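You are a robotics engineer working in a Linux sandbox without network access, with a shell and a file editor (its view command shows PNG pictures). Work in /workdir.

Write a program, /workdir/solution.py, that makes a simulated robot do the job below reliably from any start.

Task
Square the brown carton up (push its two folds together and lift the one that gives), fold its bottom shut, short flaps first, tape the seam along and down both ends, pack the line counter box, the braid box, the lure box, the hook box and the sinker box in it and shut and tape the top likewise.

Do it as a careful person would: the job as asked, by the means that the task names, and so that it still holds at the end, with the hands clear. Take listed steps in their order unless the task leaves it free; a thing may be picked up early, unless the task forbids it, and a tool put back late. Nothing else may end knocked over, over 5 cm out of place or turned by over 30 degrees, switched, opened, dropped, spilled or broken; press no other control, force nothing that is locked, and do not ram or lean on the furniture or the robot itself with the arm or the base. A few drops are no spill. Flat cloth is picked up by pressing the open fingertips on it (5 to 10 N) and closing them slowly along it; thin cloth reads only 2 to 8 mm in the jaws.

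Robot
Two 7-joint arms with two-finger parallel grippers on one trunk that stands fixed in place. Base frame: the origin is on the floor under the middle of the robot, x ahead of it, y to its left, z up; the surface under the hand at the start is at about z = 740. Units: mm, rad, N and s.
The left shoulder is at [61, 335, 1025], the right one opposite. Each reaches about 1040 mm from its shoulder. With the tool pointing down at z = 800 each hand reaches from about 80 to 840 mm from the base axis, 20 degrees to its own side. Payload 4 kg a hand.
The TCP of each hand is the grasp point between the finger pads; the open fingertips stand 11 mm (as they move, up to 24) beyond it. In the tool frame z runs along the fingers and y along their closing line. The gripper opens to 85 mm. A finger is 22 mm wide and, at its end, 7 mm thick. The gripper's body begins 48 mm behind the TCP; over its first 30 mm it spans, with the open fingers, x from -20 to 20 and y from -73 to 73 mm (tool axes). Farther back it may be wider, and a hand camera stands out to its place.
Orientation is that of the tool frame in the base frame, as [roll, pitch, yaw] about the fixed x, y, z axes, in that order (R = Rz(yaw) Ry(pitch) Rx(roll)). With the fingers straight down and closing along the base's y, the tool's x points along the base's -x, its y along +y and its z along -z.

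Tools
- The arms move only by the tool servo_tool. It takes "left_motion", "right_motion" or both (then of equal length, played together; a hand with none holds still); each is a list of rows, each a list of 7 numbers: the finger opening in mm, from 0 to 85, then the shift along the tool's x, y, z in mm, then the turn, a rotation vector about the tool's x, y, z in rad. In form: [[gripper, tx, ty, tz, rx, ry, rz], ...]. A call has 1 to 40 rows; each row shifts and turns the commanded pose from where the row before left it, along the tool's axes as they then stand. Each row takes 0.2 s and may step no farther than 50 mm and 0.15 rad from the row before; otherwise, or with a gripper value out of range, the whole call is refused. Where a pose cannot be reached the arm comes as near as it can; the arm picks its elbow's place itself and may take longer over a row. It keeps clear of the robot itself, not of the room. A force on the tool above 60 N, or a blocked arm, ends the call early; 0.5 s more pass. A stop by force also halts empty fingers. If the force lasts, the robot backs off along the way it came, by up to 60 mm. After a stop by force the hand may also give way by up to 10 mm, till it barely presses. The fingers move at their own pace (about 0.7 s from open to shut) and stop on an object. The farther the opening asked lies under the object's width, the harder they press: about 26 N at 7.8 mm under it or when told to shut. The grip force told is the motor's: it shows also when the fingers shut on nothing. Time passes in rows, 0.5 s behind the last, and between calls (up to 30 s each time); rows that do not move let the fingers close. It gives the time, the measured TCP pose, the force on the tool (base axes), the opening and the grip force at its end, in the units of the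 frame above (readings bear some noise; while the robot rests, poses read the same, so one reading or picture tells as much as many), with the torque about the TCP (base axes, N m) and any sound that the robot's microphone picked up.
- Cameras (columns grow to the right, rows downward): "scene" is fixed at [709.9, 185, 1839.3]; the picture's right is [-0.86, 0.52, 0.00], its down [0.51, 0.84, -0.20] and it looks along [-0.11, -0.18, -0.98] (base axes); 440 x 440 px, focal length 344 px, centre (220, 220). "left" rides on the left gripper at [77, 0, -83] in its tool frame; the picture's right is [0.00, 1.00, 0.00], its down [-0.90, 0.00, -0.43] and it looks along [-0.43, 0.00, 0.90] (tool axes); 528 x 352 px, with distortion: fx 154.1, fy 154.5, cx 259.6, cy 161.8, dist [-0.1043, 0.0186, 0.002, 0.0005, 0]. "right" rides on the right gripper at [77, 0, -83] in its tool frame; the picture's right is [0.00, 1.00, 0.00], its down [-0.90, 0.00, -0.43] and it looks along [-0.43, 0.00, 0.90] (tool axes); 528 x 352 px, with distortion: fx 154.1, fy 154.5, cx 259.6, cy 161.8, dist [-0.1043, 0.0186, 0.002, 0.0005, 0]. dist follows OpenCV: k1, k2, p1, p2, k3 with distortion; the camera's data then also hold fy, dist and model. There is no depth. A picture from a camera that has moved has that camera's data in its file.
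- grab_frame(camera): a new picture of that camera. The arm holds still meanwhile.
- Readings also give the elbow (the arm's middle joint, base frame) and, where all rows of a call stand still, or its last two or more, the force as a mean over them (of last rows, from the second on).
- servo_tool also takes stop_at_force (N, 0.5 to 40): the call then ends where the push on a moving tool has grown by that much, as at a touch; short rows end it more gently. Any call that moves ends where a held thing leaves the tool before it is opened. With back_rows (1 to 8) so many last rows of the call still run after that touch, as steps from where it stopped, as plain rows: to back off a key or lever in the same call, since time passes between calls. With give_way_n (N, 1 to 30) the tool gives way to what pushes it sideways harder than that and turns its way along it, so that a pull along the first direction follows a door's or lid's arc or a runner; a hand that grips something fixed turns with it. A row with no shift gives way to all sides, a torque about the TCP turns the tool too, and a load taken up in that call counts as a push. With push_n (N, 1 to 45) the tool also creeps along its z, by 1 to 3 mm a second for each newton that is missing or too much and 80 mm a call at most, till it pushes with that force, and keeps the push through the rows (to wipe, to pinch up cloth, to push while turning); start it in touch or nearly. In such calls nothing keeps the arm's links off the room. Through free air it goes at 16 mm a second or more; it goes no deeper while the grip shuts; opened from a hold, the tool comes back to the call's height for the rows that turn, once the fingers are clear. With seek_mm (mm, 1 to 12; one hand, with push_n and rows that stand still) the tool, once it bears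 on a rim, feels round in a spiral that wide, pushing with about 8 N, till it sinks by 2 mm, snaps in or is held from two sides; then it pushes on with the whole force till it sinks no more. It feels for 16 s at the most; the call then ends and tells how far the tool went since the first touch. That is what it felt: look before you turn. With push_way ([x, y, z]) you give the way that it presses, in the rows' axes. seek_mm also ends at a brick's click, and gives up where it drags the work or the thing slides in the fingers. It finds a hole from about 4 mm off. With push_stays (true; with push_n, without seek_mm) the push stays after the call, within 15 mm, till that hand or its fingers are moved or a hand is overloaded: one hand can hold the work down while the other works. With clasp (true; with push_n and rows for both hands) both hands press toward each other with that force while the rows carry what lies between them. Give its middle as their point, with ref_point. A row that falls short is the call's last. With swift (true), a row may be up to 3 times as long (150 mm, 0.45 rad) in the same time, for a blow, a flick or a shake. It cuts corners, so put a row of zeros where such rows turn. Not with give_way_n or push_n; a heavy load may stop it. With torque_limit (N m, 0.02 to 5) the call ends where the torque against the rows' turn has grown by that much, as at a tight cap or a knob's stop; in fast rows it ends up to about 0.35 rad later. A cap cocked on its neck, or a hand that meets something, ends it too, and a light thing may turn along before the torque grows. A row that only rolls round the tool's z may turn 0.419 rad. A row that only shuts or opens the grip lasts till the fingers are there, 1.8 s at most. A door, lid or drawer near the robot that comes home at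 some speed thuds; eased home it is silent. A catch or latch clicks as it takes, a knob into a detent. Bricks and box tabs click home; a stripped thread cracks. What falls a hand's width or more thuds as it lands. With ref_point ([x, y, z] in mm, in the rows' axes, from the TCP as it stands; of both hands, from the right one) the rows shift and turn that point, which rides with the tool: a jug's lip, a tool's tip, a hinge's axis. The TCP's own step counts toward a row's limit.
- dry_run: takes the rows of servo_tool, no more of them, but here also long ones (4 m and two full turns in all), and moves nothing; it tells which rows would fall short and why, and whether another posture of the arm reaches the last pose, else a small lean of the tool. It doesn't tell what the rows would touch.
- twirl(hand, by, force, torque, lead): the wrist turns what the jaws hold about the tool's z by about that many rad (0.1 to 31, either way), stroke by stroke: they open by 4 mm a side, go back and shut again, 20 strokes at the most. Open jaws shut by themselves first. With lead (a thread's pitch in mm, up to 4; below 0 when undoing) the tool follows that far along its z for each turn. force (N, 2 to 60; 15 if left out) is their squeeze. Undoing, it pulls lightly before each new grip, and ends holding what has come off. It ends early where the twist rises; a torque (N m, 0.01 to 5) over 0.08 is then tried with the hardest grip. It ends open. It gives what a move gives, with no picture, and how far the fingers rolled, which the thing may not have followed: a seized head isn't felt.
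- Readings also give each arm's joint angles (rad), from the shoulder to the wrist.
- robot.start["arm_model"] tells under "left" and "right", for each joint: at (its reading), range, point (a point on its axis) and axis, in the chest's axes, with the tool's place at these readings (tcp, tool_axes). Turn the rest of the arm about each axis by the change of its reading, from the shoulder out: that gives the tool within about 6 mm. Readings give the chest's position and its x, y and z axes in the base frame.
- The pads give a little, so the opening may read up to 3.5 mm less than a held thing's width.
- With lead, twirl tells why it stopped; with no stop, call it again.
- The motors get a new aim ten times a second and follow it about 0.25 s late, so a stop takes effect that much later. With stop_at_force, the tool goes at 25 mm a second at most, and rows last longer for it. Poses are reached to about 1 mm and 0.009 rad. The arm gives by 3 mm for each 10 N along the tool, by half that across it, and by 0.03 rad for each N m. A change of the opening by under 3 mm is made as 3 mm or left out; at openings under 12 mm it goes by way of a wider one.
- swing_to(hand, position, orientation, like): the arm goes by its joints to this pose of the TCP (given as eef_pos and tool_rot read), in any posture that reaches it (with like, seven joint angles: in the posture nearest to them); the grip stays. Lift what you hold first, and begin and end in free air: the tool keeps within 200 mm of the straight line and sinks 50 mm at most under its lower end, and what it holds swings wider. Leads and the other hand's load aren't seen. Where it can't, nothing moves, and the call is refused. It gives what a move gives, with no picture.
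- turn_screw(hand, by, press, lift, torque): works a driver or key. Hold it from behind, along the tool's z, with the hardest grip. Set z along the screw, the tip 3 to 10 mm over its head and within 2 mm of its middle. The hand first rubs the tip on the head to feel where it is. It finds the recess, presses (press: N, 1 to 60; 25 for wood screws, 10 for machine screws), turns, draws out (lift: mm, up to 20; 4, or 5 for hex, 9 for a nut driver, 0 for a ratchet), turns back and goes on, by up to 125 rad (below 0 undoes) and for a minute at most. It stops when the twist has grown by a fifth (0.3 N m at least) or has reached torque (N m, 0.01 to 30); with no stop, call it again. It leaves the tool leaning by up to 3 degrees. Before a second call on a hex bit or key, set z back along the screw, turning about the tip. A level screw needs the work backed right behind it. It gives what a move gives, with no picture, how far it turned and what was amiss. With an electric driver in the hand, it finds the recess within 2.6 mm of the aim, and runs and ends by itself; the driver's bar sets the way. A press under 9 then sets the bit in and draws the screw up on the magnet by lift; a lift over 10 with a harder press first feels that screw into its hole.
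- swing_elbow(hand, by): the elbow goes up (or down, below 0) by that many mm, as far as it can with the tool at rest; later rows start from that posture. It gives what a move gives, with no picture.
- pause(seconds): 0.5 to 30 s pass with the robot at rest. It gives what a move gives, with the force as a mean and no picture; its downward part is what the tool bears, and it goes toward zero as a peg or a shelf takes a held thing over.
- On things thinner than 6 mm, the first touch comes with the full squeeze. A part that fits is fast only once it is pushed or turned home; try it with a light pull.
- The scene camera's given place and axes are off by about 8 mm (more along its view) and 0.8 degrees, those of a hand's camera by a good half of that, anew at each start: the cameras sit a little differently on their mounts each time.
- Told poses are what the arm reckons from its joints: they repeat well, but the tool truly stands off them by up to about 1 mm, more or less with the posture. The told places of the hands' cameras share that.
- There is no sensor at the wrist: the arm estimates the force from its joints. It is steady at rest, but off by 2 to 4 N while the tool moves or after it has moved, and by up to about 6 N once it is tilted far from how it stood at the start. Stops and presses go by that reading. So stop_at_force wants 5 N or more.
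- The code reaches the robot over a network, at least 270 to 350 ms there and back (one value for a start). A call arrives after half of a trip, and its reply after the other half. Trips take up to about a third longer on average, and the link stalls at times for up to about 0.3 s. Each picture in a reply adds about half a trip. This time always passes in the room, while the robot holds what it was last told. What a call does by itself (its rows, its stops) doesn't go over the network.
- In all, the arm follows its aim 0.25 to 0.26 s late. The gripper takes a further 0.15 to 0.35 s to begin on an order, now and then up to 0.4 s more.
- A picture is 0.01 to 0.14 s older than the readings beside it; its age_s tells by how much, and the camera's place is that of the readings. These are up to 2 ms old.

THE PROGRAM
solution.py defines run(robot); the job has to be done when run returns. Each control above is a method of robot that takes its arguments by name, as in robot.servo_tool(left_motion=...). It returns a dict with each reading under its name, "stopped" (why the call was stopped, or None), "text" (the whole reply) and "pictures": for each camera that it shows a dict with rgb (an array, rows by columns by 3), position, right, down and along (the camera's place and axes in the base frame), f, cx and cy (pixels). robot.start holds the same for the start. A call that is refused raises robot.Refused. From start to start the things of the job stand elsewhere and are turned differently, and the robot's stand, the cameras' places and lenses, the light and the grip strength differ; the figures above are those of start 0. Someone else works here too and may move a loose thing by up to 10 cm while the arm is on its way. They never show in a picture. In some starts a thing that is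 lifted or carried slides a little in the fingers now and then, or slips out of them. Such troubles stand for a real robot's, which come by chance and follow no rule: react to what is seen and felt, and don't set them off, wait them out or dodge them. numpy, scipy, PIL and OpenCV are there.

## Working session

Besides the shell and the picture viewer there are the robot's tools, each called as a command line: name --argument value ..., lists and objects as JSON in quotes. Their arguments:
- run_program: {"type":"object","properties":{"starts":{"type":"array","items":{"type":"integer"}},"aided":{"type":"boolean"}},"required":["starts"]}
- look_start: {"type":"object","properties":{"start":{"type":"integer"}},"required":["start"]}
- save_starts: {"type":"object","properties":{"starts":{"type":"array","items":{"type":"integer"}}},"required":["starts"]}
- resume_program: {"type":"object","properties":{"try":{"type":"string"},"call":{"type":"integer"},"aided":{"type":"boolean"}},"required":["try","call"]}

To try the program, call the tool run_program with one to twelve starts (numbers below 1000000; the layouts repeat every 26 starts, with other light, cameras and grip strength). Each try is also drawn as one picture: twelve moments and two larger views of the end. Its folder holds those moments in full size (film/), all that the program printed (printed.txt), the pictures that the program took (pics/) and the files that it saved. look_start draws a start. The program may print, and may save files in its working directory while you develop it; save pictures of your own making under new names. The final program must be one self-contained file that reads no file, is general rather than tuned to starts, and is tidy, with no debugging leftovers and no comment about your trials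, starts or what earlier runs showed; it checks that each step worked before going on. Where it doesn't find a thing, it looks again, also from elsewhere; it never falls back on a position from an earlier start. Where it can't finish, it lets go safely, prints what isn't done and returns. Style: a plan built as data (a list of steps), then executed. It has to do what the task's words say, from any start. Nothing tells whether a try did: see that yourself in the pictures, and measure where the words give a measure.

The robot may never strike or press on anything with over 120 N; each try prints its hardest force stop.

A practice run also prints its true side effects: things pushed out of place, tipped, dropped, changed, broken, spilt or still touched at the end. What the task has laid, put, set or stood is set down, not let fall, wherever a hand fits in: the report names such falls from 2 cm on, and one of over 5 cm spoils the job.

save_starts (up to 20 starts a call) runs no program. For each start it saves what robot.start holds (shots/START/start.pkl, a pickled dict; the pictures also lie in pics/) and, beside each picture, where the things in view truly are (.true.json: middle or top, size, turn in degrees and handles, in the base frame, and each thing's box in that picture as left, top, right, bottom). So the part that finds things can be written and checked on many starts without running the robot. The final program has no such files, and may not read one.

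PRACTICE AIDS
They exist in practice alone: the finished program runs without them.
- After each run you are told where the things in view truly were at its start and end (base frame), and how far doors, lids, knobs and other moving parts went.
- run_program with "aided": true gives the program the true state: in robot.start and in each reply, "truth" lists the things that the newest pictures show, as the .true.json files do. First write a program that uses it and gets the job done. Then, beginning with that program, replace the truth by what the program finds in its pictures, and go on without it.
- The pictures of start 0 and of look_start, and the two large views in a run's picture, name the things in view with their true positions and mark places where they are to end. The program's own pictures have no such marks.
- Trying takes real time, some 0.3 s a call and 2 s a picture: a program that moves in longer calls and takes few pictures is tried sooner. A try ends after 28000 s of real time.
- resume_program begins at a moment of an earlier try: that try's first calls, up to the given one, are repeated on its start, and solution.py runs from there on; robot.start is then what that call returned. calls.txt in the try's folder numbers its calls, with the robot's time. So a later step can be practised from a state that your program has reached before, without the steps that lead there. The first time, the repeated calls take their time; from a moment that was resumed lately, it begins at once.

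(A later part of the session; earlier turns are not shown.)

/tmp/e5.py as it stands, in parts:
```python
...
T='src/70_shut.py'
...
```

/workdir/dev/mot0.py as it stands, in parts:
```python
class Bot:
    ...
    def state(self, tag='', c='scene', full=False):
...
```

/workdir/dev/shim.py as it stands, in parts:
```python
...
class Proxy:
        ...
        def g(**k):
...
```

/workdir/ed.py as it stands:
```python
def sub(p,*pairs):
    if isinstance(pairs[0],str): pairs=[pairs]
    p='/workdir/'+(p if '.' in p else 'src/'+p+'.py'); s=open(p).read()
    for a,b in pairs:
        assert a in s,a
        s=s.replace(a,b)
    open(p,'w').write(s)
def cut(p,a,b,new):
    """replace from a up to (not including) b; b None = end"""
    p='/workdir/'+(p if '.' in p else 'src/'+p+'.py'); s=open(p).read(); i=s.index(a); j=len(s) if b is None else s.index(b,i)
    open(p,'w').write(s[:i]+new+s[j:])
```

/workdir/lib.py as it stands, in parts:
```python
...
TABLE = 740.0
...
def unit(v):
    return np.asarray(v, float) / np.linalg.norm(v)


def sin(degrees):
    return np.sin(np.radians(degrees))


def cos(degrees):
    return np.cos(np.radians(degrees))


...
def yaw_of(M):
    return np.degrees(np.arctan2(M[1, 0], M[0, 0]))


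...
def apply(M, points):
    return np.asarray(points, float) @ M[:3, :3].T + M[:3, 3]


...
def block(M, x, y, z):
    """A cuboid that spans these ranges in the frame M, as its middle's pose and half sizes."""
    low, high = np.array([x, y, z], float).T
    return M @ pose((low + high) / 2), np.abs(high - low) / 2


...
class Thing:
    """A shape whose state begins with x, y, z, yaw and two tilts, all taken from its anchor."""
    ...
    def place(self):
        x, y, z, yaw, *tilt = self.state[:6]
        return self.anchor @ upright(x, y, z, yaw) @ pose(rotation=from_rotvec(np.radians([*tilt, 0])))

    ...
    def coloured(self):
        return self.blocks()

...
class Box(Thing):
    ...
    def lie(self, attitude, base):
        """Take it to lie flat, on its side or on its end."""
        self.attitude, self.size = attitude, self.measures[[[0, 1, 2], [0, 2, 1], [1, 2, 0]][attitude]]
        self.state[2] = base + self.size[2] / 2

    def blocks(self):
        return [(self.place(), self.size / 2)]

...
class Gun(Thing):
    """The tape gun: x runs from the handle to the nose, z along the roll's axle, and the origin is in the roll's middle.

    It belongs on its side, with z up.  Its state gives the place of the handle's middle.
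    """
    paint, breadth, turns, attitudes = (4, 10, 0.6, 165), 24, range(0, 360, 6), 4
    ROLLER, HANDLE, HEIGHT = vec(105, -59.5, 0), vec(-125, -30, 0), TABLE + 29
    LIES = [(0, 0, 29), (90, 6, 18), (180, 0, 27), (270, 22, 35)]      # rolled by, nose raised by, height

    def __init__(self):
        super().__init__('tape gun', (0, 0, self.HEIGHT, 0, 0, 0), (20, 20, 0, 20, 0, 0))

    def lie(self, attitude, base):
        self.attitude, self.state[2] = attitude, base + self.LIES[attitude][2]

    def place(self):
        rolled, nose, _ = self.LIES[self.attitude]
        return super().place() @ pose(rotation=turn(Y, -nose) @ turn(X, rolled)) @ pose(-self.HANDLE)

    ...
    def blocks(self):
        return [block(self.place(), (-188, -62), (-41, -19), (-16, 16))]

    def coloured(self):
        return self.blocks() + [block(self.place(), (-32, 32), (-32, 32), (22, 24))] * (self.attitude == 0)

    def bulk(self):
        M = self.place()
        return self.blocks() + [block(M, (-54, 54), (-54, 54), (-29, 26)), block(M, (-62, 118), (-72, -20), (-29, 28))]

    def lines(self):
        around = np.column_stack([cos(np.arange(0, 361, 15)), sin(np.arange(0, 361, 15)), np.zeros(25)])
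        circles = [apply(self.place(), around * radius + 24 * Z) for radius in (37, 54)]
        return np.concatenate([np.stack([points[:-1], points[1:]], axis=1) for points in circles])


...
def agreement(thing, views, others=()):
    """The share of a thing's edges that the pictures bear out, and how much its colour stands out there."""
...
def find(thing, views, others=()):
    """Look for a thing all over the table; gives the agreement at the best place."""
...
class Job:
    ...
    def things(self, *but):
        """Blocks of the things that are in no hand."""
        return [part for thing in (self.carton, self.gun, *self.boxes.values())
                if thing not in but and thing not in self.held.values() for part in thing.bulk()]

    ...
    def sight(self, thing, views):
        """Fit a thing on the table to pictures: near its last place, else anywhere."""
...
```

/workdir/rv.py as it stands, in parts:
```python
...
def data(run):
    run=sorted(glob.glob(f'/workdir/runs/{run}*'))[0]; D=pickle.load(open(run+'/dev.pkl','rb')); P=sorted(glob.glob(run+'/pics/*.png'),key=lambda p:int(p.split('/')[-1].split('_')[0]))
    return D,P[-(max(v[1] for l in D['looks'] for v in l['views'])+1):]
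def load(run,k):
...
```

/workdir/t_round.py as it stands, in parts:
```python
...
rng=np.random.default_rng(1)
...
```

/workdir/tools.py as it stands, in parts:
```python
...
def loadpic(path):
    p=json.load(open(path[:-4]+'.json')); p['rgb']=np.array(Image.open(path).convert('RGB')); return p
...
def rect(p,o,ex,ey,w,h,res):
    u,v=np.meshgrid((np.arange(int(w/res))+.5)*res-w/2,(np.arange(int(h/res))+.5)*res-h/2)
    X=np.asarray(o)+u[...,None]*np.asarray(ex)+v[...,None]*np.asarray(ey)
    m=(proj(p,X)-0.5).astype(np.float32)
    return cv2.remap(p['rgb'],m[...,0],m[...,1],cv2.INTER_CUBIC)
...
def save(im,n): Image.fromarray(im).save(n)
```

```bash
cd /workdir && cat src/40_sight.py
```

```text
# ---------------------------------------------------------------- sight

MOUNT_SPREAD = {'scene': vec(6, 6, 12, 0.6, 0.6, 0.6), 'left': vec(3, 3, 5, 0.4, 0.4, 0.4),
                'right': vec(3, 3, 5, 0.4, 0.4, 0.4)}
EDGES = np.array([[np.roll((end, a, b), k) for end in (-1, 1)] for k in range(3) for a in (-1, 1) for b in (-1, 1)])
FACES = np.array([np.roll((a, b, side), k) for k in range(3) for side in (-1, 1)
                  for a in (-0.7, 0, 0.7) for b in (-0.7, 0, 0.7)])


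def first_hit(origin, ways, blocks):
    """After how many lengths of each way a ray from the origin first meets a block."""
    first = np.full(len(ways), np.inf)
    for M, half in blocks:
        start, step = (origin - M[:3, 3]) @ M[:3, :3], 1 / (ways @ M[:3, :3] + 1e-12)
        a, b = (-half - start) * step, (half - start) * step
        near, far = np.minimum(a, b).max(1), np.maximum(a, b).min(1)
        first = np.where((near < far) & (near > 0), np.minimum(first, near), first)
    return first


def sample(image, pixels, how=cv2.INTER_LINEAR):
    """The image's values at pixels; 0 outside it."""
    flat = np.clip(pixels, -9, 9999).astype(np.float32).reshape(-1, 2)
    padded = np.pad(flat, ((0, 256 - len(flat) % 256), (0, 0))).reshape(-1, 256, 2)
    values = cv2.remap(image, padded, None, how).reshape(padded.size // 2, -1)[:len(flat)]
    return values.reshape(pixels.shape[:-1] + image.shape[2:])


def blur(image, sigma):
    return cv2.GaussianBlur(image.astype(np.float32), (0, 0), sigma)


def colour_cast(picture):
    """The tint that the grey things of a picture have in common, as logarithms of red, green and blue."""
    logs = np.log(blur(picture['rgb'], 1.5) + 10).reshape(-1, 3)[::7]
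    logs = logs[(logs.max(axis=1) < np.log(250)) & (logs.min(axis=1) > np.log(35))]
    tints, cast = logs - logs.mean(axis=1, keepdims=True), np.zeros(3)
    for reach in (0.15, 0.12, 0.1, 0.08, 0.06, 0.06):
        cast = np.average(tints, axis=0, weights=np.exp(-((tints - cast) ** 2).sum(axis=1) / reach ** 2))
    return cast


def wires(thing):
    """All edges of a thing as segments."""
    return np.concatenate([apply(M, EDGES * half) for M, half in thing.blocks()] + [thing.lines()])


class View:
    """One picture, with the camera's place and the parts that the arms hide."""

    def __init__(self, camera, picture, cast, mounts, arms):
        self.camera, self.mounts = camera, mounts
        self.told = pose(picture['position'], frame(vec(*picture['along']), vec(*picture['right'])))
        self.focus = vec(picture['f'], picture.get('fy', picture['f']))
        self.centre = vec(picture['cx'], picture['cy']) - 0.5
        self.warp = vec(*picture.get('dist', (0,) * 5))
        self.rgb = blur(picture['rgb'], 0.6)
        red, green, blue = logs = (np.log(blur(self.rgb, 0.6) + 10) - cast).transpose(2, 0, 1)
        self.hue = np.degrees(np.arctan2(3 ** 0.5 * (green - blue), 2 * red - green - blue))
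        self.vivid, self.warmth = np.ptp(logs, axis=0), red - blue
        tones = self.rgb @ np.float32([[0.33, 1.2, 0], [0.34, -1.2, 1.2], [0.33, 0, -1.2]])
        light = blur(tones[..., 0], 2)[..., None] + 25
        self.slopes = [cv2.Sobel(tones, -1, *way, scale=1 / 8) / light for way in ((1, 0), (0, 1))]
        rows, columns = np.mgrid[:len(red):4, :len(red[0]):4]
        depth = first_hit(self.place()[:3, 3], self.rays(np.dstack([columns, rows]) + 1.5).reshape(-1, 3), arms)
        depth = cv2.erode(np.minimum(depth, 9999).reshape(rows.shape).astype(np.float32), np.ones((3, 3)))
        self.free = np.pad(depth.repeat(4, 0).repeat(4, 1)[4:len(red) - 4, 4:len(red[0]) - 4], 4)
        self.ridges = None

    def place(self):
        mount = self.mounts[self.camera]
        return self.told @ pose(mount[:3], from_rotvec(np.radians(mount[3:])))

    def bend(self, flat):
        k1, k2, p1, p2, k3 = self.warp
        x, y = flat[..., 0], flat[..., 1]
        r = x * x + y * y
        gain = 1 + r * (k1 + r * (k2 + r * k3)) + 2 * (p1 * y + p2 * x)
        return np.stack([x * gain + p2 * r, y * gain + p1 * r], axis=-1)

    def pixels(self, points):
        seen = apply(inverse(self.place()), points)
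        flat = np.clip(seen[..., :2] / np.maximum(seen[..., 2:], 1), -4, 4)
        return self.centre + self.focus * self.bend(flat)

    def rays(self, pixels):
        flat = bent = (pixels - self.centre) / self.focus
        for _ in range(12):
            flat = flat + 0.7 * np.clip(bent - self.bend(flat), -0.3, 0.3)
        ways = np.concatenate([flat, np.ones_like(flat[..., :1])], axis=-1)
        return ways / np.linalg.norm(ways, axis=-1, keepdims=True) @ self.place()[:3, :3].T

    def shows(self, points, blocks=()):
        """Which points are in the picture and hidden neither by an arm nor by blocks."""
        eye = self.place()[:3, 3]
        ways = points - eye
        before_arms = sample(self.free, self.pixels(points), cv2.INTER_NEAREST) > np.linalg.norm(ways, axis=-1)
        slim = [(M, half - 0.7) for M, half in blocks]
        return before_arms & (first_hit(eye, ways.reshape(-1, 3), slim) > 1).reshape(before_arms.shape)

    def painted(self, paint, label=0.0):
        """How well each pixel fits a colour, from 0 to 1; white counts as much as label says."""
        hue, spread, vivid, bright = paint
        off = (self.hue - hue + 180) % 360 - 180
        fits = np.clip(1.6 - np.abs(off) / spread, 0, 1) * np.clip(5 * self.vivid / vivid - 4, 0, 1)
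        fits *= np.clip(3 * self.rgb.max(axis=2) / bright - 2, 0, 1)
        return np.maximum(fits, label * np.clip((self.rgb.min(axis=2) - 125) / 40, 0, 1)).astype(np.float32)

    def ridge_maps(self):
        """For eight directions, how much more an edge shows near each pixel than around it."""
        if self.ridges is None:
            steep = [np.linalg.norm(cos(a) * self.slopes[0] + sin(a) * self.slopes[1], axis=-1)
                     for a in np.arange(8) * 22.5]
            clear = [np.maximum(steep[k] - steep[k - 4], 0) for k in range(8)]
            clear = [value / (value + 0.05) for value in clear]
            self.ridges = [blur(value, 1.2) - blur(value, 5) for value in clear]
        return self.ridges

    def edge_spots(self, thing, others=(), spacing=5):
        """Spots on the edges of a thing that should show, as numbers of segments and shares of their length."""
        eye, segments, blocks = self.place()[:3, 3], wires(thing), thing.blocks()
        wanted = []
        for M, half in blocks:
            sides = EDGES.mean(axis=1)
            facing = ((sides * apply(inverse(M), eye) > half) & (sides != 0)).sum(axis=1)
            wanted += list((facing == 1) | ((facing == 2) & (half.min() > 3)))
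        wanted = np.r_[wanted, np.ones(len(segments) - len(wanted))] * (np.linalg.norm(np.diff(segments, axis=1)[:, 0], axis=1) > 6)
        length = np.linalg.norm(np.diff(self.pixels(segments), axis=1)[:, 0], axis=1)
        counts = (np.minimum(length / spacing + 0.5, 80 / spacing) * wanted).astype(int)
        number = np.repeat(np.arange(len(segments)), counts)
        share = np.concatenate([(np.arange(n) + 0.5) / n for n in counts])
        shown = self.shows(along(segments, number, share), blocks + list(others))
        return number[shown], share[shown]

    def normals(self, segments, number, share):
        step = self.pixels(along(segments, number, share + 0.01)) - self.pixels(along(segments, number, share))
        return step[:, ::-1] * (1, -1) / (np.linalg.norm(step, axis=1, keepdims=True) + 1e-9)

    def colour_spots(self, thing, others=()):
        """Points that should show a thing's colour, and points just beside it that should not."""
        blocks, eye = thing.coloured(), self.place()[:3, 3]
        inside = np.concatenate([apply(M, FACES * half) for M, half in blocks])
        beside = outline([(M, half + 8) for M, half in blocks], 5)
        beside = beside[np.isinf(first_hit(eye, beside - eye, [(M, half + 5) for M, half in blocks]))]
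        return inside[self.shows(inside, blocks + list(others))], beside[self.shows(beside, others)]

    def nearest_edges(self, pixels, normals, reach):
        """Along each normal: how far off the clearest edge within reach is, and how clear, from 0 to 1."""
        offsets = np.arange(-reach - 0.5, reach + 0.6, 0.5)
        spots = (pixels[:, None, None] + offsets[:, None, None] * normals[:, None, None]
                 + vec(-1.5, 0, 1.5)[:, None] * (normals[:, ::-1] * (1, -1))[:, None, None])
        steep = np.linalg.norm(sum(sample(slope, spots).mean(axis=2) * normals[:, k, None, None]
                                   for k, slope in enumerate(self.slopes)), axis=-1)
        before, here, after = steep[:, :-2], steep[:, 1:-1], steep[:, 2:]
        clear = here ** 2 / (here ** 2 + 0.03 ** 2) * ((here >= before) & (here > after))
        peak = offsets[1:-1] + 0.25 * (after - before) / np.maximum(2 * here - before - after, 1e-9)
        best = np.arange(len(pixels)), np.argmax(clear * here ** 0.3 * np.exp(-(offsets[1:-1] / reach) ** 2), axis=1)
        return np.clip(peak[best], -reach, reach), clear[best]


def along(segments, number, share):
    return segments[number, 0] + share[:, None] * (segments[number, 1] - segments[number, 0])


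def search(thing, views, span, step, turns, others=(), angle=3):
    """Shift a thing on a grid, and change one of its angles, to where its edges and its colour show best."""
    line = np.arange(-span, span + 0.1, step)
    grid = np.array([(x, y, 0) for x in line for y in line])
    shifts = (grid @ thing.anchor[:3, :3].T)[:, None]
    colours = [view.painted(thing.paint, thing.label) for view in views]
    first, best = thing.state.copy(), (-np.inf, None)
    for turned in turns:
        thing.state[angle] = first[angle] + turned
        segments, marks = wires(thing), np.zeros(len(shifts))
        for view, colour in zip(views, colours):
            number, share = view.edge_spots(thing, others, 6)
            normals, points = view.normals(segments, number, share), along(segments, number, share)
            direction = np.round(np.degrees(np.arctan2(normals[:, 1], normals[:, 0])) / 22.5).astype(int) % 8
            pixels = view.pixels(points + shifts)
            marks += sum((sample(ridge, pixels[:, direction == k]) - 0.07).sum(axis=1) for k, ridge in enumerate(view.ridge_maps()))
            for weight, spots in zip(thing.colour_weights, view.colour_spots(thing, others)):
                marks += weight * sample(colour, view.pixels(spots + shifts)).sum(axis=1)
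        if marks.max() > best[0]:
            best = marks.max(), thing.state + np.pad(grid[marks.argmax()], (0, len(first) - 3))
    thing.state = best[1]


def refine(things, views, others=(), reaches=(4, 3, 2, 1.5, 1.5), mounts=None):
    """Fit the states of things, and with mounts the cameras' too, to the edges in the pictures."""
    unknowns = [(thing.state, k, spread) for thing in things for k, spread in enumerate(thing.spread) if spread]
    unknowns += [(mounts[name], k, spread) for name in mounts or () for k, spread in enumerate(MOUNT_SPREAD[name])]
    spreads = np.array([spread for _, _, spread in unknowns])
    expected = np.array([values[k] for values, k, _ in unknowns])
    expected[len(unknowns) - 6 * len(mounts or ()):] = 0
    for reach in reaches:
        sights, aims, weights = [], [], []
        for thing in things:
            segments = wires(thing)
            rest = list(others) + [part for other in things if other is not thing for part in other.blocks()]
            for view in views:
                spots = view.edge_spots(thing, rest)
                normals, pixels = view.normals(segments, *spots), view.pixels(along(segments, *spots))
                offsets, clear = view.nearest_edges(pixels, normals, reach)
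                sights.append((thing, view, spots, normals))
                aims.append((pixels * normals).sum(axis=1) + offsets)
                weights.append(clear)

        def across():
            segments = {thing: wires(thing) for thing in things}
            return np.concatenate([(view.pixels(along(segments[thing], *spots)) * normals).sum(axis=1)
                                   for thing, view, spots, normals in sights])

        now, slopes = across(), []
        for values, k, spread in unknowns:
            values[k] += 0.01 * spread
            slopes.append((across() - now) / 0.01)
            values[k] -= 0.01 * spread
        J, misses, step = np.array(slopes).T, np.concatenate(aims) - now, np.zeros(len(unknowns))
        strayed = (np.array([values[k] for values, k, _ in unknowns]) - expected) / spreads
        for _ in range(5):
            weight = np.concatenate(weights) / (1 + ((misses - J @ step) / (0.3 * reach)) ** 2)
            step = np.linalg.solve(J.T @ (J * weight[:, None]) + np.eye(len(step)), J.T @ (weight * misses) - strayed)
        for (values, k, spread), change in zip(unknowns, step):
            values[k] += change * spread


def agreement(thing, views, others=()):
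    """The share of a thing's edges that the pictures bear out, and how much its colour stands out there."""
    segments, edges, colours = wires(thing), [np.zeros(6)], ([np.zeros(2)], [np.zeros(2)])
    for view in views:
        spots = view.edge_spots(thing, others)
        offsets, clear = view.nearest_edges(view.pixels(along(segments, *spots)), view.normals(segments, *spots), 2.5)
        edges.append(clear * np.exp(-offsets ** 2))
        colour = view.painted(thing.paint, thing.label)
        for values, spots in zip(colours, view.colour_spots(thing, others)):
            values.append(sample(colour, view.pixels(spots)))
    return np.concatenate(edges).mean(), np.concatenate(colours[0]).mean() - np.concatenate(colours[1]).mean()


def patches(thing, views, others=()):
    """Places on the table at which the pictures show most of a thing's colour, the likeliest first."""
    x, y = np.mgrid[150:1250:6.0, -550:750:6.0]
    points = np.dstack([x, y, np.full_like(x, thing.state[2] + 8)])
    shown = [view.shows(points, others) & (np.hypot(x, y) < thing.farthest) for view in views]
    colour = sum(sample(view.painted(thing.paint), view.pixels(points)) * mask for view, mask in zip(views, shown))
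    colour = colour / (sum(shown) + 0.5)
    heat = blur(colour, thing.breadth / 6) - blur(colour, thing.breadth / 2)
    heat *= distances(points.reshape(-1, 3) * (1, 1, 0) + TABLE * Z, others).reshape(x.shape) > 15
    peaks = (heat == cv2.dilate(heat, np.ones((9, 9)))) & (heat > max(0.01, 0.15 * heat.max()))
    return points[peaks][np.argsort(-heat[peaks])][:6, :2]


def find(thing, views, others=()):
    """Look for a thing all over the table; gives the agreement at the best place."""
    first = thing.state.copy()
    best = (0, 0), first
    for patch in patches(thing, views, others):
        thing.state = np.r_[patch, first[2], 0, first[4:]]
        search(thing, views, 56, 8, thing.turns, others)
        search(thing, views, 9, 3, range(-6, 7, 2), others)
        refine([thing], views, others)
        marks = agreement(thing, views, others)
        if sum(marks) > sum(best[0]):
            best = marks, thing.state
        if marks[0] > 0.55 and marks[1] > 0.45:
            break
    thing.state = best[1]
    return best[0]


def best_attitude(thing, fit, bases):
    """Fit a thing that fell in each way in which it may lie on these heights; gives the agreement of the best."""
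    first, fits = thing.state.copy(), []
    for attitude, base in itertools.product(range(thing.attitudes), bases):
        thing.state = first.copy()
        thing.lie(attitude, base)
        fits.append((fit(), attitude, base, thing.state))
    marks, attitude, base, thing.state = max(fits, key=lambda entry: 2 * entry[0][0] + entry[0][1])
    thing.lie(attitude, base)
    return marks


def border(view, carton, side, lengths, distances_off):
    """Where the wood of the table ends on one side of the flat carton: a frame whose y points off the wood."""
    warmth, best = np.minimum(view.warmth, 0.4), (-1, None)
    off, lengthwise = np.arange(distances_off[0] - 20, distances_off[1] + 20, 2.0), np.arange(*lengths, 6.0)
    for yaw in range(35, 56):
        M = upright(*carton.state[:2], TABLE, yaw)
        points = apply(M, np.dstack([*np.meshgrid(lengthwise, side * off), np.zeros((len(off), len(lengthwise)))]))
        bare = distances(points.reshape(-1, 3), carton.blocks()).reshape(points.shape[:2]) > 12
        warm, shown = sample(warmth, view.pixels(points)), view.shows(points) & bare
        drop = sum(np.clip(warm[10 - k:-10 - k] - warm[10 + k:k - 10], -0.2, 0.2) for k in (2, 4, 8))
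        shown = shown[2:-18] & shown[18:-2]
        marks = (drop * shown).sum(axis=1) / (shown.sum(axis=1) + 15)
        if marks.max() > best[0]:
            best = marks.max(), M @ upright(0, side * off[10 + marks.argmax()], 0, 90 - 90 * side)
    return best[1]
```

```bash
cd /workdir && cat rv.py; python - <<'E'
from tools import *
import glob
ims=[]
for f in ['120_scene','121_left','125_left','140_left']:
    p=loadpic(f'runs/064_start124/pics/{f}.png')
    a=np.radians(-44); ex=np.array([np.cos(a),np.sin(a),0]); ey=np.array([np.sin(a),-np.cos(a),0])   # gun y on side B
    o=np.array([750,342,793.])+125*ex+30*ey-30*ex
    im=rect(p,o,ex,ey,400,240,0.625)
    for v in range(-200,200,50):
        x=int((v+30+200)/0.625); cv2.line(im,(x,0),(x,8),(255,255,0),1); cv2.putText(im,str(v),(x,20),0,0.4,(255,255,0))
    for v in range(-100,120,25):
        y=int((v+120)/0.625); cv2.line(im,(0,y),(8,y),(255,255,0),1); cv2.putText(im,str(v),(10,y+4),0,0.4,(255,255,0))
    ims.append(im)
save(np.vstack([np.hstack(ims[:2]),np.hstack(ims[2:])]),'v.png')
E
```

```text
# replay of looks: job,views=load(run,k)
import sys,pickle,glob,json,cv2,numpy as np,types,functools
import lib,tools
from lib import *
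np.set_printoptions(precision=1,suppress=True,linewidth=200)
_s=open('/workdir/dev/shim.py').read(); exec(_s[_s.index('def restore'):_s.index('_take,_sc')])
@functools.lru_cache(99)
def data(run):
    run=sorted(glob.glob(f'/workdir/runs/{run}*'))[0]; D=pickle.load(open(run+'/dev.pkl','rb')); P=sorted(glob.glob(run+'/pics/*.png'),key=lambda p:int(p.split('/')[-1].split('_')[0]))
    return D,P[-(max(v[1] for l in D['looks'] for v in l['views'])+1):]
def load(run,k):
    D,P=data(run); l=D['looks'][k]; job=Job(types.SimpleNamespace(start=tools.start(0))); restore(job,l['job'])
    V=[]
    for cam,i,arms in l['views']:
        if len(arms)==14:
            old,arms=arms,[]
            for b in (old[:7],old[7:]):
                M=b[4][0]@pose((0,0,50)); half=apply(inverse(M),b[5][0][:3,3])[1]-4.5
                arms+=b[:4]+b[5:]+[block(M,(-20,20),(-72,72),(-85,-46))]+[block(M,(-20,20),(s*(half-12),s*72),(-46,-15)) for s in (1,-1)]
        assert cam in P[i]; pic=tools.loadpic(P[i]); V.append(View(cam,dict(pic,rgb=pic['rgb']*float(l.get('gain',1))),job.casts[cam],job.mounts,arms)); V[-1].path=P[i]
    return job,V,l
def draw(v,things,others=(),k=2):
    im=cv2.resize(cv2.imread(v.path),None,fx=k,fy=k,interpolation=cv2.INTER_CUBIC)
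    for t in things:
        for p in v.pixels(along(wires(t),*v.edge_spots(t,others,3))): cv2.circle(im,tuple(int(x) for x in (p+0.5)*k),1,(255,255,0),-1)
    return im
def sheet(ims,cols=2,crop=None):
    if crop: ims=[im[crop[1]:crop[3],crop[0]:crop[2]] for im in ims]
    h,w=max(i.shape[0] for i in ims),max(i.shape[1] for i in ims); ims=[np.pad(i,((0,h-i.shape[0]),(0,w-i.shape[1]),(0,0))) for i in ims]; ims+=[ims[0]*0]*(-len(ims)%cols)
    cv2.imwrite('/workdir/v.png',np.vstack([np.hstack(ims[i:i+cols]) for i in range(0,len(ims),cols)]))
def set_arms(job,**qs):
    a=job.arms; a.told=dict(a.told)
    for h,(q,g) in qs.items():
        q=np.array(q)/100; M=a.chain[h].forward(q)[0]; a.aim[h]=M; a.opening[h]=g
        a.told.update({h+'_eef_pos':M[:3,3],h+'_tool_rot':Rotation.from_matrix(M[:3,:3]).as_euler('xyz'),h+'_joint angles':q,h+'_grip_width':g})
def rooms(job,hand,track):
    a=job.arms; o=HANDS[1-HANDS.index(hand)]; out={}
    groups=dict(room=job.room()[:2],leaflet=job.room()[2:3],wall=job.room()[3:],things=job.things(),other=a.body(o))
    for q in track:
        M,J,_=a.chain[hand].forward(q); parts=dict(arm=(np.array([*np.linspace(J[2],J[3],4),*np.linspace(J[3],J[5],7)]),48),hand=(apply(M,hand_points(a.opening[hand])),0))
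        if a.load[hand]: parts['load']=(apply(M,outline(a.load[hand],4)),0)
        v=min((distances(p,b).min()-r,n,g) for n,(p,r) in parts.items() for g,b in groups.items())
        print('%s %.0f %s-%s'%(M[:3,3].round(),*v),end='; ')
    print()
```

View /workdir/v.png

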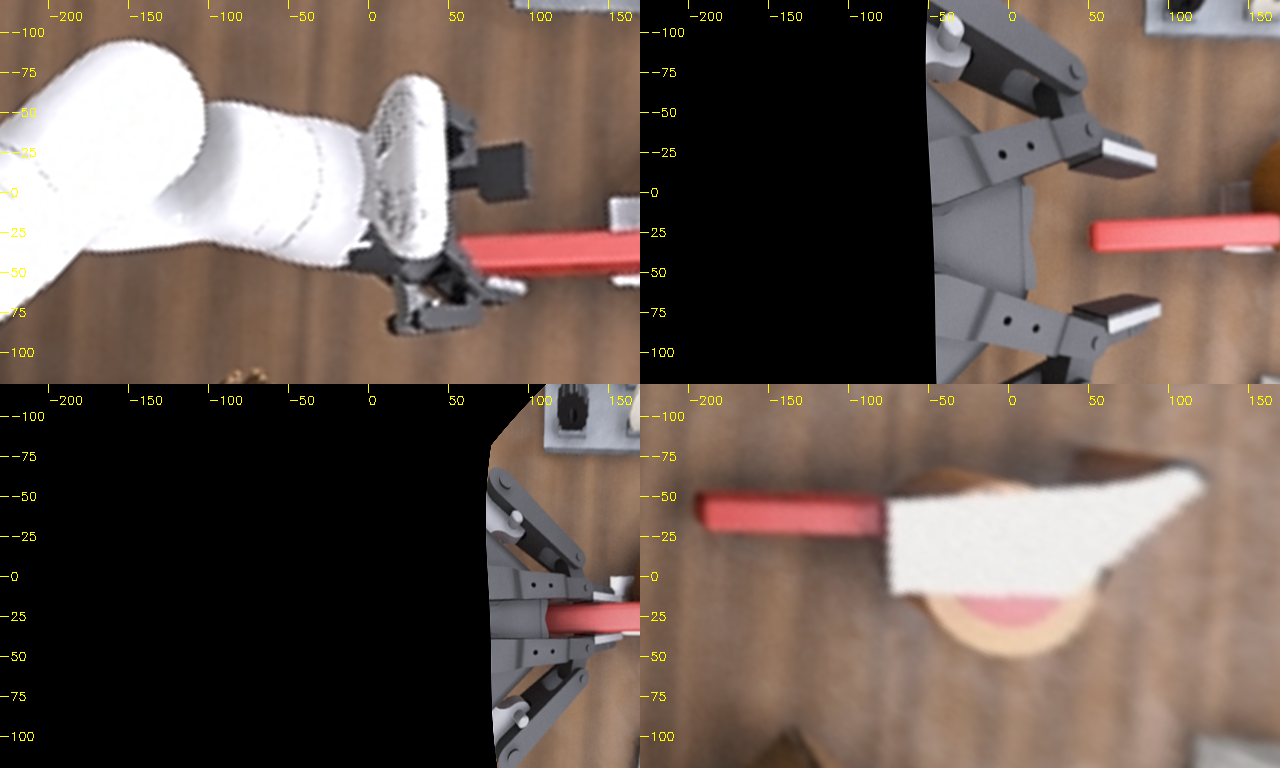

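```bash
cd /workdir && python - <<'E'
from tools import *
import glob
ims=[]
for f in ['139_scene','145_left','151_left','161_left']:
    p=loadpic(f'runs/064_start124/pics/{f}.png')
    a=np.radians(-44); ex=np.array([np.cos(a),np.sin(a),0]); ey=np.array([np.sin(a),-np.cos(a),0])   # gun y on side B
    o=np.array([750,342,797.])+125*ex+30*ey-30*ex
    im=rect(p,o,ex,ey,400,240,0.625)
    for v in range(-200,200,50):
        x=int((v+30+200)/0.625); cv2.line(im,(x,0),(x,8),(255,255,0),1); cv2.putText(im,str(v),(x,20),0,0.4,(255,255,0))
    for v in range(-100,120,25):
        y=int((v+120)/0.625); cv2.line(im,(0,y),(8,y),(255,255,0),1); cv2.putText(im,str(v),(10,y+4),0,0.4,(255,255,0))
    ims.append(im)
save(np.vstack([np.hstack(ims[:2]),np.hstack(ims[2:])]),'v.png')
E
```

```text
(no output)
```

View /workdir/v.png

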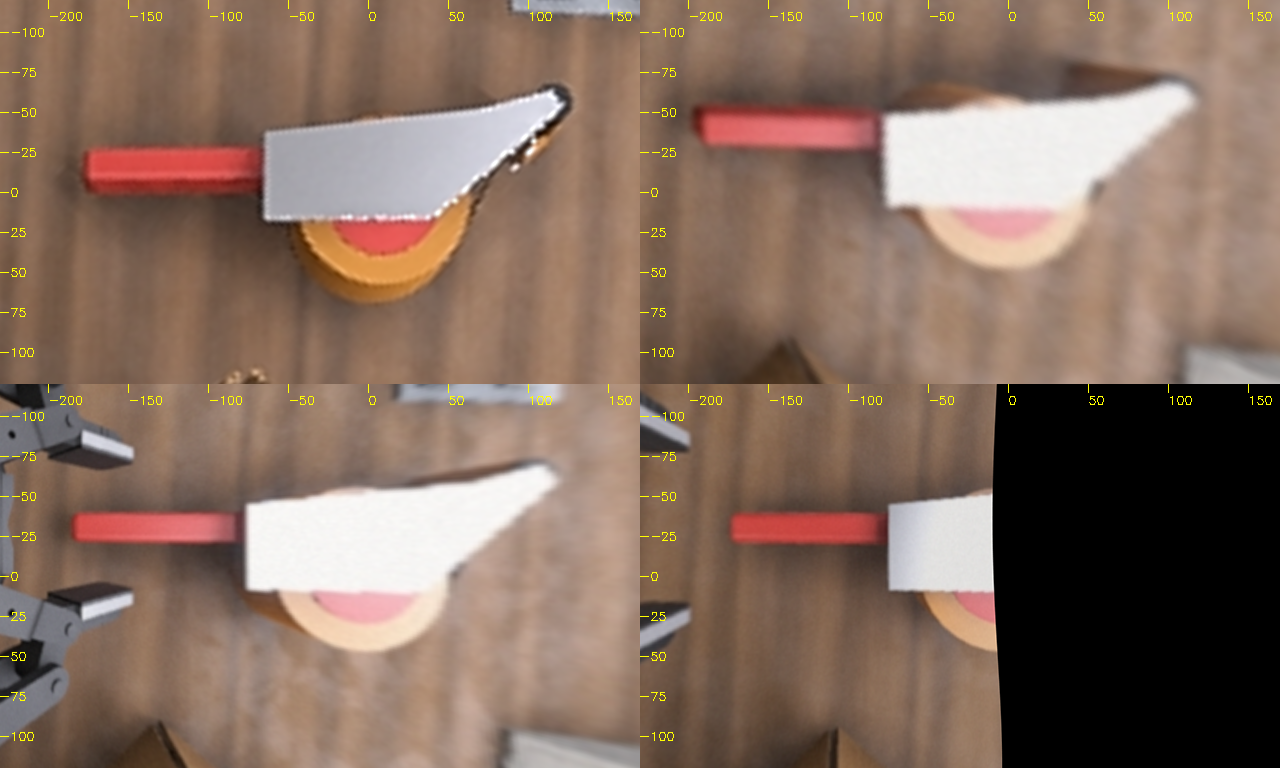

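```bash
cd /workdir && python - <<'E'
from ed import sub
sub('src/30_things.py',"(180, 0, 27)","(180, 4, 21)")
sub('src/30_things.py',"""        around = np.column_stack([cos(np.arange(0, 361, 15)), sin(np.arange(0, 361, 15)), np.zeros(25)])
        circles = [apply(self.place(), around * radius + 24 * Z) for radius in (37, 54)]
        return np.concatenate([np.stack([points[:-1], points[1:]], axis=1) for points in circles])
""","""        overturned = self.attitude == 2
        angles = np.arange(15, 166, 15) if overturned else np.arange(0, 361, 15)
        curves = [np.outer(cos(angles), radius * X) + np.outer(sin(angles), radius * Y) + (-24 if overturned else 24) * Z
                  for radius in (37, 54)] + [self.PLATE] * overturned
        return apply(self.place(), np.concatenate([np.stack([points[:-1], points[1:]], axis=1) for points in curves]))
""")
sub('src/30_things.py',"""    LIES = [""","""    PLATE = np.array([(x, y, -29) for x, y in ((-75, -45), (-75, 10), (35, 10), (117, -60), (107, -70), (50, -57), (-75, -45))])
    LIES = [""")
sub('src/30_things.py',"""        return self.blocks() + [block(M, (-54, 54), (-54, 54), (-29, 26)), block(M, (-62, 118), (-72, -20), (-29, 28))]""",
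"""        return self.blocks() + [block(M, (-54, 54), (-54, 54), (-29, 26)), block(M, (-62, 118), (-72, -20), (-29, 28)),
                                block(M, (-75, -54), (-45, 10), (-29, -26))]""")
E
cat src/*.py > lib.py; cat > t_att.py <<'E'
from rv import *
for run in sys.argv[1:]:
    D,P=data(run)
    for k,l in enumerate(D['looks']):
        if 'gun' not in str(l.get('what',l.get('name',''))): continue
        job,V,l=load(run,k); g=job.gun; others=job.things(g); out=[]
        for att in range(4):
            g.lie(att,TABLE); m=find(g,V,others); out.append('%d:%s a%.0f c%.0f =%.0f'%(att,g.state[[0,1,3]].round(),100*m[0],100*m[1],200*m[0]+100*m[1]))
        print(run,k,len(V),*out,flush=True)
E
python - <<'E'
from rv import *
D,P=data('064'); print({k:(v if k not in ('job','views') else 0) for k,v in D['looks'][3].items()})
E
ls runs | tail -12
```

```text
{'kind': 'thing', 'step': -1, 'views': 0, 'job': 0, 'truth': {'brown carton': {'name': 'brown carton', 'centre': [502.0, 97.0, 866.0], 'size': [220.0, 101.0, 4.0], 'yaw': -85.0, 'tilt': 90, 'foot_top_z': [816.0, 917.0]}, 'line counter box': {'name': 'line counter box', 'centre': [509.0, -200.0, 760.0], 'size': [85.0, 52.0, 40.0], 'yaw': -169.0, 'tilt': 0, 'foot_top_z': [740.0, 780.0]}, 'inside': {'name': 'brown carton inside', 'top': [579.0, 104.0, 911.0], 'size': [208.0, 138.0], 'yaw': -85.0}, 'braid box': {'name': 'braid box', 'centre': [463.0, -115.0, 758.0], 'size': [75.0, 52.0, 36.0], 'yaw': -142.0, 'tilt': 0, 'foot_top_z': [740.0, 776.0]}, 'lure box': {'name': 'lure box', 'centre': [400.0, -64.0, 754.0], 'size': [110.0, 38.0, 28.0], 'yaw': -141.0, 'tilt': 0, 'foot_top_z': [740.0, 768.0]}, 'hook box': {'name': 'hook box', 'centre': [308.0, -52.0, 752.0], 'size': [66.0, 38.0, 24.0], 'yaw': -41.0, 'tilt':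 0, 'foot_top_z': [740.0, 764.0]}, 'sinker box': {'name': 'sinker box', 'centre': [326.0, 43.0, 754.0], 'size': [60.0, 44.0, 28.0], 'yaw': -110.0, 'tilt': 0, 'foot_top_z': [740.0, 768.0]}, 'left bottom flap': {'name': 'brown carton left bottom flap', 'centre': [570.0, 210.0, 951.0], 'handles': [[594.0, 211.0, 981.0]], 'moves': 'turns', 'axis': [1.0, 0.02, 0.0], 'pivot': [570.0, 210.0, 913.0], 'now': -0.0, 'shut_open': [90.0, 0.0]}, 'red tape gun': {'name': 'red tape gun', 'centre': [805.0, 265.0, 767.0], 'size': [307.0, 125.0, 58.0], 'yaw': -44.0, 'tilt': 176, 'foot_top_z': [727.0, 808.0], 'handles': [[750.0, 342.0, 761.0]]}, 'left wall': {'name': 'brown carton left wall', 'centre': [570.0, 210.0, 866.0], 'moves': 'turns', 'axis': [0.0, 0.0, 1.0], 'pivot': [645.0, 210.0, 866.0], 'now': 86.0, 'shut_open': [90.0, 0.0]}, 'counter rail': {'name': 'counter rail', 'centre': [986.0, 426.0, 752.0], 'size': [132.0, 22.0, 24.0], 'yaw': -135.0, 'tilt': 0, 'foot_top_z': [740.0, 764.0]}, 'left top flap': {'name': 'brown carton left top flap', 'centre': [570.0, 210.0, 782.0], 'handles': [[570.0, 210.0, 752.0]], 'moves': 'turns', 'axis': [-1.0, -0.02, 0.0], 'pivot': [570.0, 210.0, 820.0], 'now': -0.0, 'shut_open': [90.0, 0.0]}, 'clip-on line counter': {'name': 'clip-on line counter', 'centre': [1002.0, 353.0, 768.0], 'size': [37.0, 49.0, 56.0], 'yaw': -135.0, 'tilt': 0, 'foot_top_z': [740.0, 796.0]}, 'back bottom flap': {'name': 'brown carton back bottom flap', 'centre': [656.0, 100.0, 955.0], 'handles': [[660.0, 65.0, 985.0]], 'moves': 'turns', 'axis': [0.09, -1.0, 0.0], 'pivot': [656.0, 100.0, 917.0], 'now': -0.2, 'shut_open': [90.0, 0.0]}, 'counter shoe': {'name': 'counter shoe', 'centre': [1058.0, 413.0, 751.0], 'size': [42.0, 41.0, 22.0], 'yaw': -135.0, 'tilt': 0, 'foot_top_z': [740.0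, 762.0]}, 'back wall': {'name': 'brown carton back wall', 'centre': [656.0, 100.0, 866.0], 'moves': 'turns', 'axis': [0.0, 0.0, 1.0], 'pivot': [664.0, -9.0, 866.0], 'now': 94.0, 'shut_open': [90.0, 0.0]}}, 'gain': 1, 'name': 'tape gun'}
057_start124
058_start207
058_start233
058_start259
058_start311
059_start233
059_start259
060_start124
061_start124
062_start124
063_start124
064_start124
```

```bash
cd /workdir && cat > t_att.py <<'E'
from rv import *
for a in sys.argv[1:]:
    run,ks=a.split(':'); D,P=data(run)
    G=[k for k,l in enumerate(D['looks']) if 'gun' in str(l.get('name','')) and l['kind']!='held']
    for k in (G if not ks else [G[int(i)] for i in ks.split(',')]):
        job,V,l=load(run,k); g=job.gun; others=job.things(g); out=[]; t=l['truth'].get('red tape gun',{})
        for att in range(4):
            g.lie(att,TABLE); m=find(g,V,others); out.append('%d:%s a%.0f c%.0f =%.0f'%(att,g.state[[0,1,3]].round(),100*m[0],100*m[1],200*m[0]+100*m[1]))
        print(run,k,len(V),t.get('handles'),t.get('yaw'),t.get('tilt'),'\n   ',*out,flush=True)
E
(timeout 560 python t_att.py 064:1,2,3,4,5,6,7 056:1,2 > /tmp/a.txt 2>&1 & timeout 560 python t_att.py 059_start259:0,1,2,3 056:3,4 060:0,1 > /tmp/b.txt 2>&1; wait); cat /tmp/a.txt /tmp/b.txt
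```

```text
064 3 3 [[750.0, 342.0, 761.0]] -44.0 176 
    0:[753. 337. 137.] a27 c22 =75 1:[986. 366. 325.] a44 c3 =91 2:[754. 338. 317.] a57 c42 =157 3:[746. 345. 134.] a20 c41 =80
064 4 2 [[750.0, 342.0, 761.0]] -44.0 176 
    0:[741. 349. 136.] a46 c37 =129 1:[756. 342. 135.] a33 c34 =101 2:[752. 339. 317.] a59 c41 =160 3:[731. 344. 321.] a26 c38 =89
064 5 3 [[750.0, 342.0, 761.0]] -44.0 176 
    0:[741. 349. 136.] a46 c38 =130 1:[756. 341. 136.] a34 c39 =107 2:[753. 338. 317.] a59 c48 =166 3:[731. 343. 321.] a24 c38 =85
064 6 2 [[750.0, 342.0, 761.0]] -44.0 176 
    0:[743. 347. 136.] a42 c30 =114 1:[736. 347. 315.] a23 c37 =82 2:[753. 338. 317.] a60 c35 =155 3:[728. 353. 315.] a19 c45 =84
064 7 3 [[750.0, 342.0, 761.0]] -44.0 176 
    0:[743. 347. 136.] a42 c29 =113 1:[736. 347. 315.] a23 c39 =84 2:[753. 338. 317.] a59 c38 =156 3:[726. 355. 319.] a20 c45 =85
064 8 2 [[750.0, 342.0, 761.0]] -44.0 176 
    0:[743. 347. 136.] a41 c30 =112 1:[749. 349. 135.] a30 c42 =101 2:[753. 338. 317.] a58 c46 =163 3:[723. 357. 319.] a19 c42 =81
064 9 3 [[750.0, 342.0, 761.0]] -44.0 176 
    0:[744. 347. 135.] a40 c32 =113 1:[749. 349. 135.] a29 c43 =100 2:[753. 338. 317.] a58 c48 =164 3:[739. 343. 315.] a29 c35 =93
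056 5 3 None None None 
    0:[775. 285. 301.] a25 c26 =76 1:[771. 288. 309.] a54 c52 =160 2:[770. 288. 312.] a26 c58 =111 3:[771. 291. 310.] a37 c45 =120
056 6 2 [[768.0, 293.0, 758.0]] -50.0 90 
    0:[767. 286. 130.] a37 c70 =143 1:[771. 288. 310.] a53 c55 =161 2:[769. 286. 125.] a25 c73 =123 3:[765. 293. 133.] a38 c60 =136
059_start259 6 3 None None None 
    0:[1021.  198.  304.] a76 c22 =173 1:[1028.  205.  301.] a33 c44 =110 2:[1026.  196.  126.] a27 c52 =107 3:[1015.  200.  297.] a26 c31 =82
059_start259 7 3 None None None 
    0:[1021.  198.  304.] a76 c23 =175 1:[1028.  204.  302.] a32 c42 =105 2:[1027.  196.  126.] a28 c50 =106 3:[1020.  198.  140.] a23 c48 =93
059_start259 8 3 None None None 
    0:[1021.  198.  304.] a74 c22 =171 1:[1025.  208.  302.] a31 c42 =104 2:[1025.  197.  126.] a26 c54 =106 3:[1019.  193.  296.] a29 c29 =86
059_start259 9 3 None None None 
    0:[1021.  198.  304.] a75 c26 =176 1:[1037.  199.  307.] a29 c54 =111 2:[1024.  198.  126.] a29 c56 =114 3:[1021.  197.  292.] a32 c39 =103
056 11 2 [[885.0, 133.0, 769.0]] -43.0 0 
    0:[887. 129. 316.] a64 c32 =160 1:[894. 129. 314.] a30 c41 =101 2:[892. 126. 138.] a52 c70 =174 3:[884. 126. 139.] a40 c41 =120
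056 12 2 [[885.0, 133.0, 769.0]] -43.0 0 
    0:[887. 129. 316.] a63 c34 =160 1:[897. 125. 314.] a30 c30 =91 2:[890. 128. 138.] a48 c68 =164 3:[890. 134. 136.] a34 c40 =108
Traceback (most recent call last):
  File "/workdir/t_att.py", line 5, in <module>
    for k in (G if not ks else [G[int(i)] for i in ks.split(',')]):
                                ~^^^^^^^^
IndexError: list index out of range
```

```bash
cd /workdir && grep -n "coloured" src/*.py; cat t_round.py; cat t_box.py; for r in runs/05[1239]_*; do echo -n "$r "; done
```

```text
src/30_things.py:34:    def coloured(self):
src/30_things.py:94:    def coloured(self):
src/40_sight.py:143:        blocks, eye = thing.coloured(), self.place()[:3, 3]
# replay step 0 on the pictures of runs, with added errors of the scene camera's place
from rv import *
import os
rng=np.random.default_rng(1)
for run in sys.argv[1:]:
  for d in sorted(glob.glob(f'runs/{run}*')):
    r=d[5:]; D,P=data(r+'/' if 0 else r); ks=[k for k,l in enumerate(D['looks']) if l['step']==0][:6]
    T={k:v for i in ks for k,v in D['looks'][i]['truth'].items()}
    for shift in ((0,0,0),(*(22*unit(rng.normal(size=2))),0)):
        job=load(r,0)[0]; sets=[load(r,k)[1] for k in ks]
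        for v in sum(sets,[]):
            v.mounts=job.mounts
            if v.camera=='scene': v.told=pose(shift)@v.told
        it=iter(sets); job.take=lambda *c: list(next(it)); job.stand_by=lambda *a:None; job.arms.travel=lambda *a:None
        job.see=lambda t,h: print('   NOT FOUND',t.name)
        try: look_round(job)
        except Exception as e: print(r,'FAIL',repr(e)); continue
        print(r,np.round(shift),job.mounts['scene'],'gun',job.gun.state[[0,1,3]].round(),'boxes',[int(np.linalg.norm(b.state[:2]-T[n]['centre'][:2])) for n,b in job.boxes.items() if n in T],'edge',job.edge[:2,3].round(),round(yaw_of(job.edge)),job.leaflet[:2,3].round(),round(yaw_of(job.leaflet)),flush=True)
# replays all box looks
from rv import *
import os,time
from multiprocessing import Pool
def one(a):
    run,k=a; job,V,l=load(run,k); b=job.boxes[l['name']]; t=l['truth'][b.name]; ok=job.sight(b,V); M=b.place()
    return run,k,b.name,ok,np.r_[((M[:3,3]-t['centre'])@M[:3,:3])[:2],(yaw_of(M)-t['yaw']+90)%180-90],np.array(agreement(b,V,job.things(b,*job.packed)))*100,len(V)
jobs=[(r,k) for r in sorted(os.listdir('runs')) if r[:3] in sys.argv[1:] and os.path.exists('runs/'+r+'/dev.pkl') for k,l in enumerate(data(r)[0]['looks']) if l['kind']=='thing' and 'box' in l['name'] and l['name'] in l['truth']]
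with Pool(2) as p: R=p.map(one,jobs)
A=np.abs([r[4] for r in R]); print(len(R),'median',np.median(A,0),'p90',np.percentile(A,90,0))
for r in R:
    if not r[3] or np.abs(r[4]).max()>3: print(*r)
runs/051_start108 runs/051_start110 runs/051_start111 runs/051_start112 runs/051_start113 runs/051_start114 runs/051_start117 runs/051_start142 runs/052_start108 runs/052_start110 runs/052_start117 runs/052_start142 runs/053_start105 runs/053_start118 runs/053_start119 runs/053_start121 runs/053_start122 runs/053_start123 runs/053_start124 runs/053_start126 runs/053_start127 runs/053_start129 runs/059_start233 runs/059_start259 
```

```bash
cd /workdir && cat > t_gun.py <<'E'
from rv import *
import os,time
from multiprocessing import Pool
if os.environ.get('NOHUB'): Gun.coloured=Thing.coloured
def one(a):
    run,k=a; job,V,l=load(run,k); b=job.gun; t=l['truth']['red tape gun']; b.fallen=False; ok=job.sight(b,V); M=b.place()
    return run,k,b.name,ok,np.r_[((apply(M,Gun.HANDLE)-t['handles'][0])@M[:3,:3])[:2],(yaw_of(M)-t['yaw']+180)%360-180],np.array(agreement(b,V,job.things(b,*job.packed)))*100,len(V)
jobs=[(r,k) for r in sorted(os.listdir('runs')) if r[:3] in sys.argv[1:] and os.path.exists('runs/'+r+'/dev.pkl') for k,l in enumerate(data(r)[0]['looks']) if l['kind']=='thing' and 'gun' in l['name'] and 'red tape gun' in l['truth']]
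with Pool(2) as p: R=p.map(one,jobs)
A=np.array([r[4] for r in R]); m=np.median(A,0); A=np.abs(A-m); print(len(R),m,'median',np.median(A,0),'p90',np.percentile(A,90,0),'marks',np.percentile([r[5] for r in R],(0,5,50),0))
for r in R:
    if not r[3] or np.abs(r[4]-m).max()>4: print(*r)
E
time python t_gun.py 051 052 053 059; NOHUB=1 python t_gun.py 051 052 053 059
```

```text
127 [ 5.1 -0.1 -0.6] median [0.7 1.2 0.3] p90 [1.8 1.8 0.9] marks [[54.5 18.7]
 [60.1 23.7]
 [67.1 33.9]]
053_start121 93 tape gun True [  8.7 -37.4  15.2] [57.5 18.7] 3
059_start259 29 tape gun True [ -9.5   1.  179.8] [58.5 64.9] 3
059_start259 33 tape gun True [ -9.8   1.2 179.8] [59.4 65.2] 3
127 [ 5.1 -0.1 -0.6] median [0.6 1.2 0.3] p90 [1.8 1.9 0.9] marks [[54.5 31.6]
 [60.3 36.9]
 [67.1 52.7]]
059_start259 29 tape gun True [ -9.5   1.  179.8] [58.5 64.9] 3
059_start259 33 tape gun True [ -9.8   1.2 179.8] [59.4 65.2] 3
real	0m33.788s
user	1m0.219s
sys	0m2.511s
```

```bash
cd /workdir && python - <<'E'
from ed import sub
sub('src/30_things.py',"""    def coloured(self):
        return self.blocks()

""","")
sub('src/30_things.py',"""    def coloured(self):
        return self.blocks() + [block(self.place(), (-32, 32), (-32, 32), (22, 24))] * (self.attitude == 0)

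""","")
sub('src/40_sight.py',"thing.coloured()","thing.blocks()")
s=open('t_round.py').read()
s=s.replace("for shift in ((0,0,0),(*(22*unit(rng.normal(size=2))),0)):","for shift in ((0,0,0),):").replace("'gun',job.gun.state[[0,1,3]].round()","'gun',(job.gun.state[[0,1,3]]-[*T['red tape gun']['handles'][0][:2],T['red tape gun']['yaw']%360]).round() if 'red tape gun' in T else job.gun.state[[0,1,3]].round()").replace(",'edge',job.edge[:2,3].round(),round(yaw_of(job.edge)),job.leaflet[:2,3].round(),round(yaw_of(job.leaflet))","").replace("np.round(shift),job.mounts['scene'],","")
open('t_round.py','w').write(s)
E
grep -n "coloured" dev/*.py fake.py; cat src/*.py > lib.py; (timeout 570 python t_round.py 051 059 > /tmp/a.txt 2>&1 & timeout 570 python t_round.py 053 > /tmp/b.txt 2>&1; wait); cat /tmp/a.txt /tmp/b.txt
```

```text
051_start108 gun [ 3. -5. -0.] boxes [2, 1, 1, 0, 1]
051_start110 gun [963. 262. 305.] boxes [0, 0, 0, 1, 1]
051_start111 gun [933. 165. 313.] boxes [1, 1, 1, 0, 0]
051_start112 gun [ 2. -5. -0.] boxes [0, 0, 0, 0, 1]
051_start113 gun [896. 213. 309.] boxes [1, 1, 1, 0, 0]
051_start114 gun [935. 234. 313.] boxes [1, 1, 0, 0, 1]
051_start117 gun [993.  56. 309.] boxes [1, 1, 0, 0, 1]
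051_start142 gun [918. 188. 314.] boxes [0, 0, 1, 0, 1]
059_start233 gun [1021.  198.  304.] boxes [0, 0, 0, 0, 1]
059_start259 gun [1021.  198.  304.] boxes [0, 0, 0, 0, 1]
053_start105 gun [929. 112. 323.] boxes [0, 0, 1, 1, 1]
053_start118 gun [919. 180. 312.] boxes [1, 0, 0, 1, 2]
053_start119 gun [933. 161. 313.] boxes [2, 1, 1, 0, 1]
053_start121 gun [956. 207. 298.] boxes [1, 0, 0, 1, 1]
053_start122 gun [955. 220. 307.] boxes [1, 2, 1, 3, 1]
053_start123 gun [936. 163. 312.] boxes [1, 0, 1, 1, 1]
053_start124 gun [882. 134. 318.] boxes [1, 1, 1, 1, 0]
053_start126 gun [ 4. -4. -1.] boxes [0, 1, 1, 0, 0]
053_start127 gun [885. 222. 299.] boxes [0, 0, 1, 1, 1]
053_start129 gun [1021.  196.  305.] boxes [0, 0, 0, 1, 0]
```

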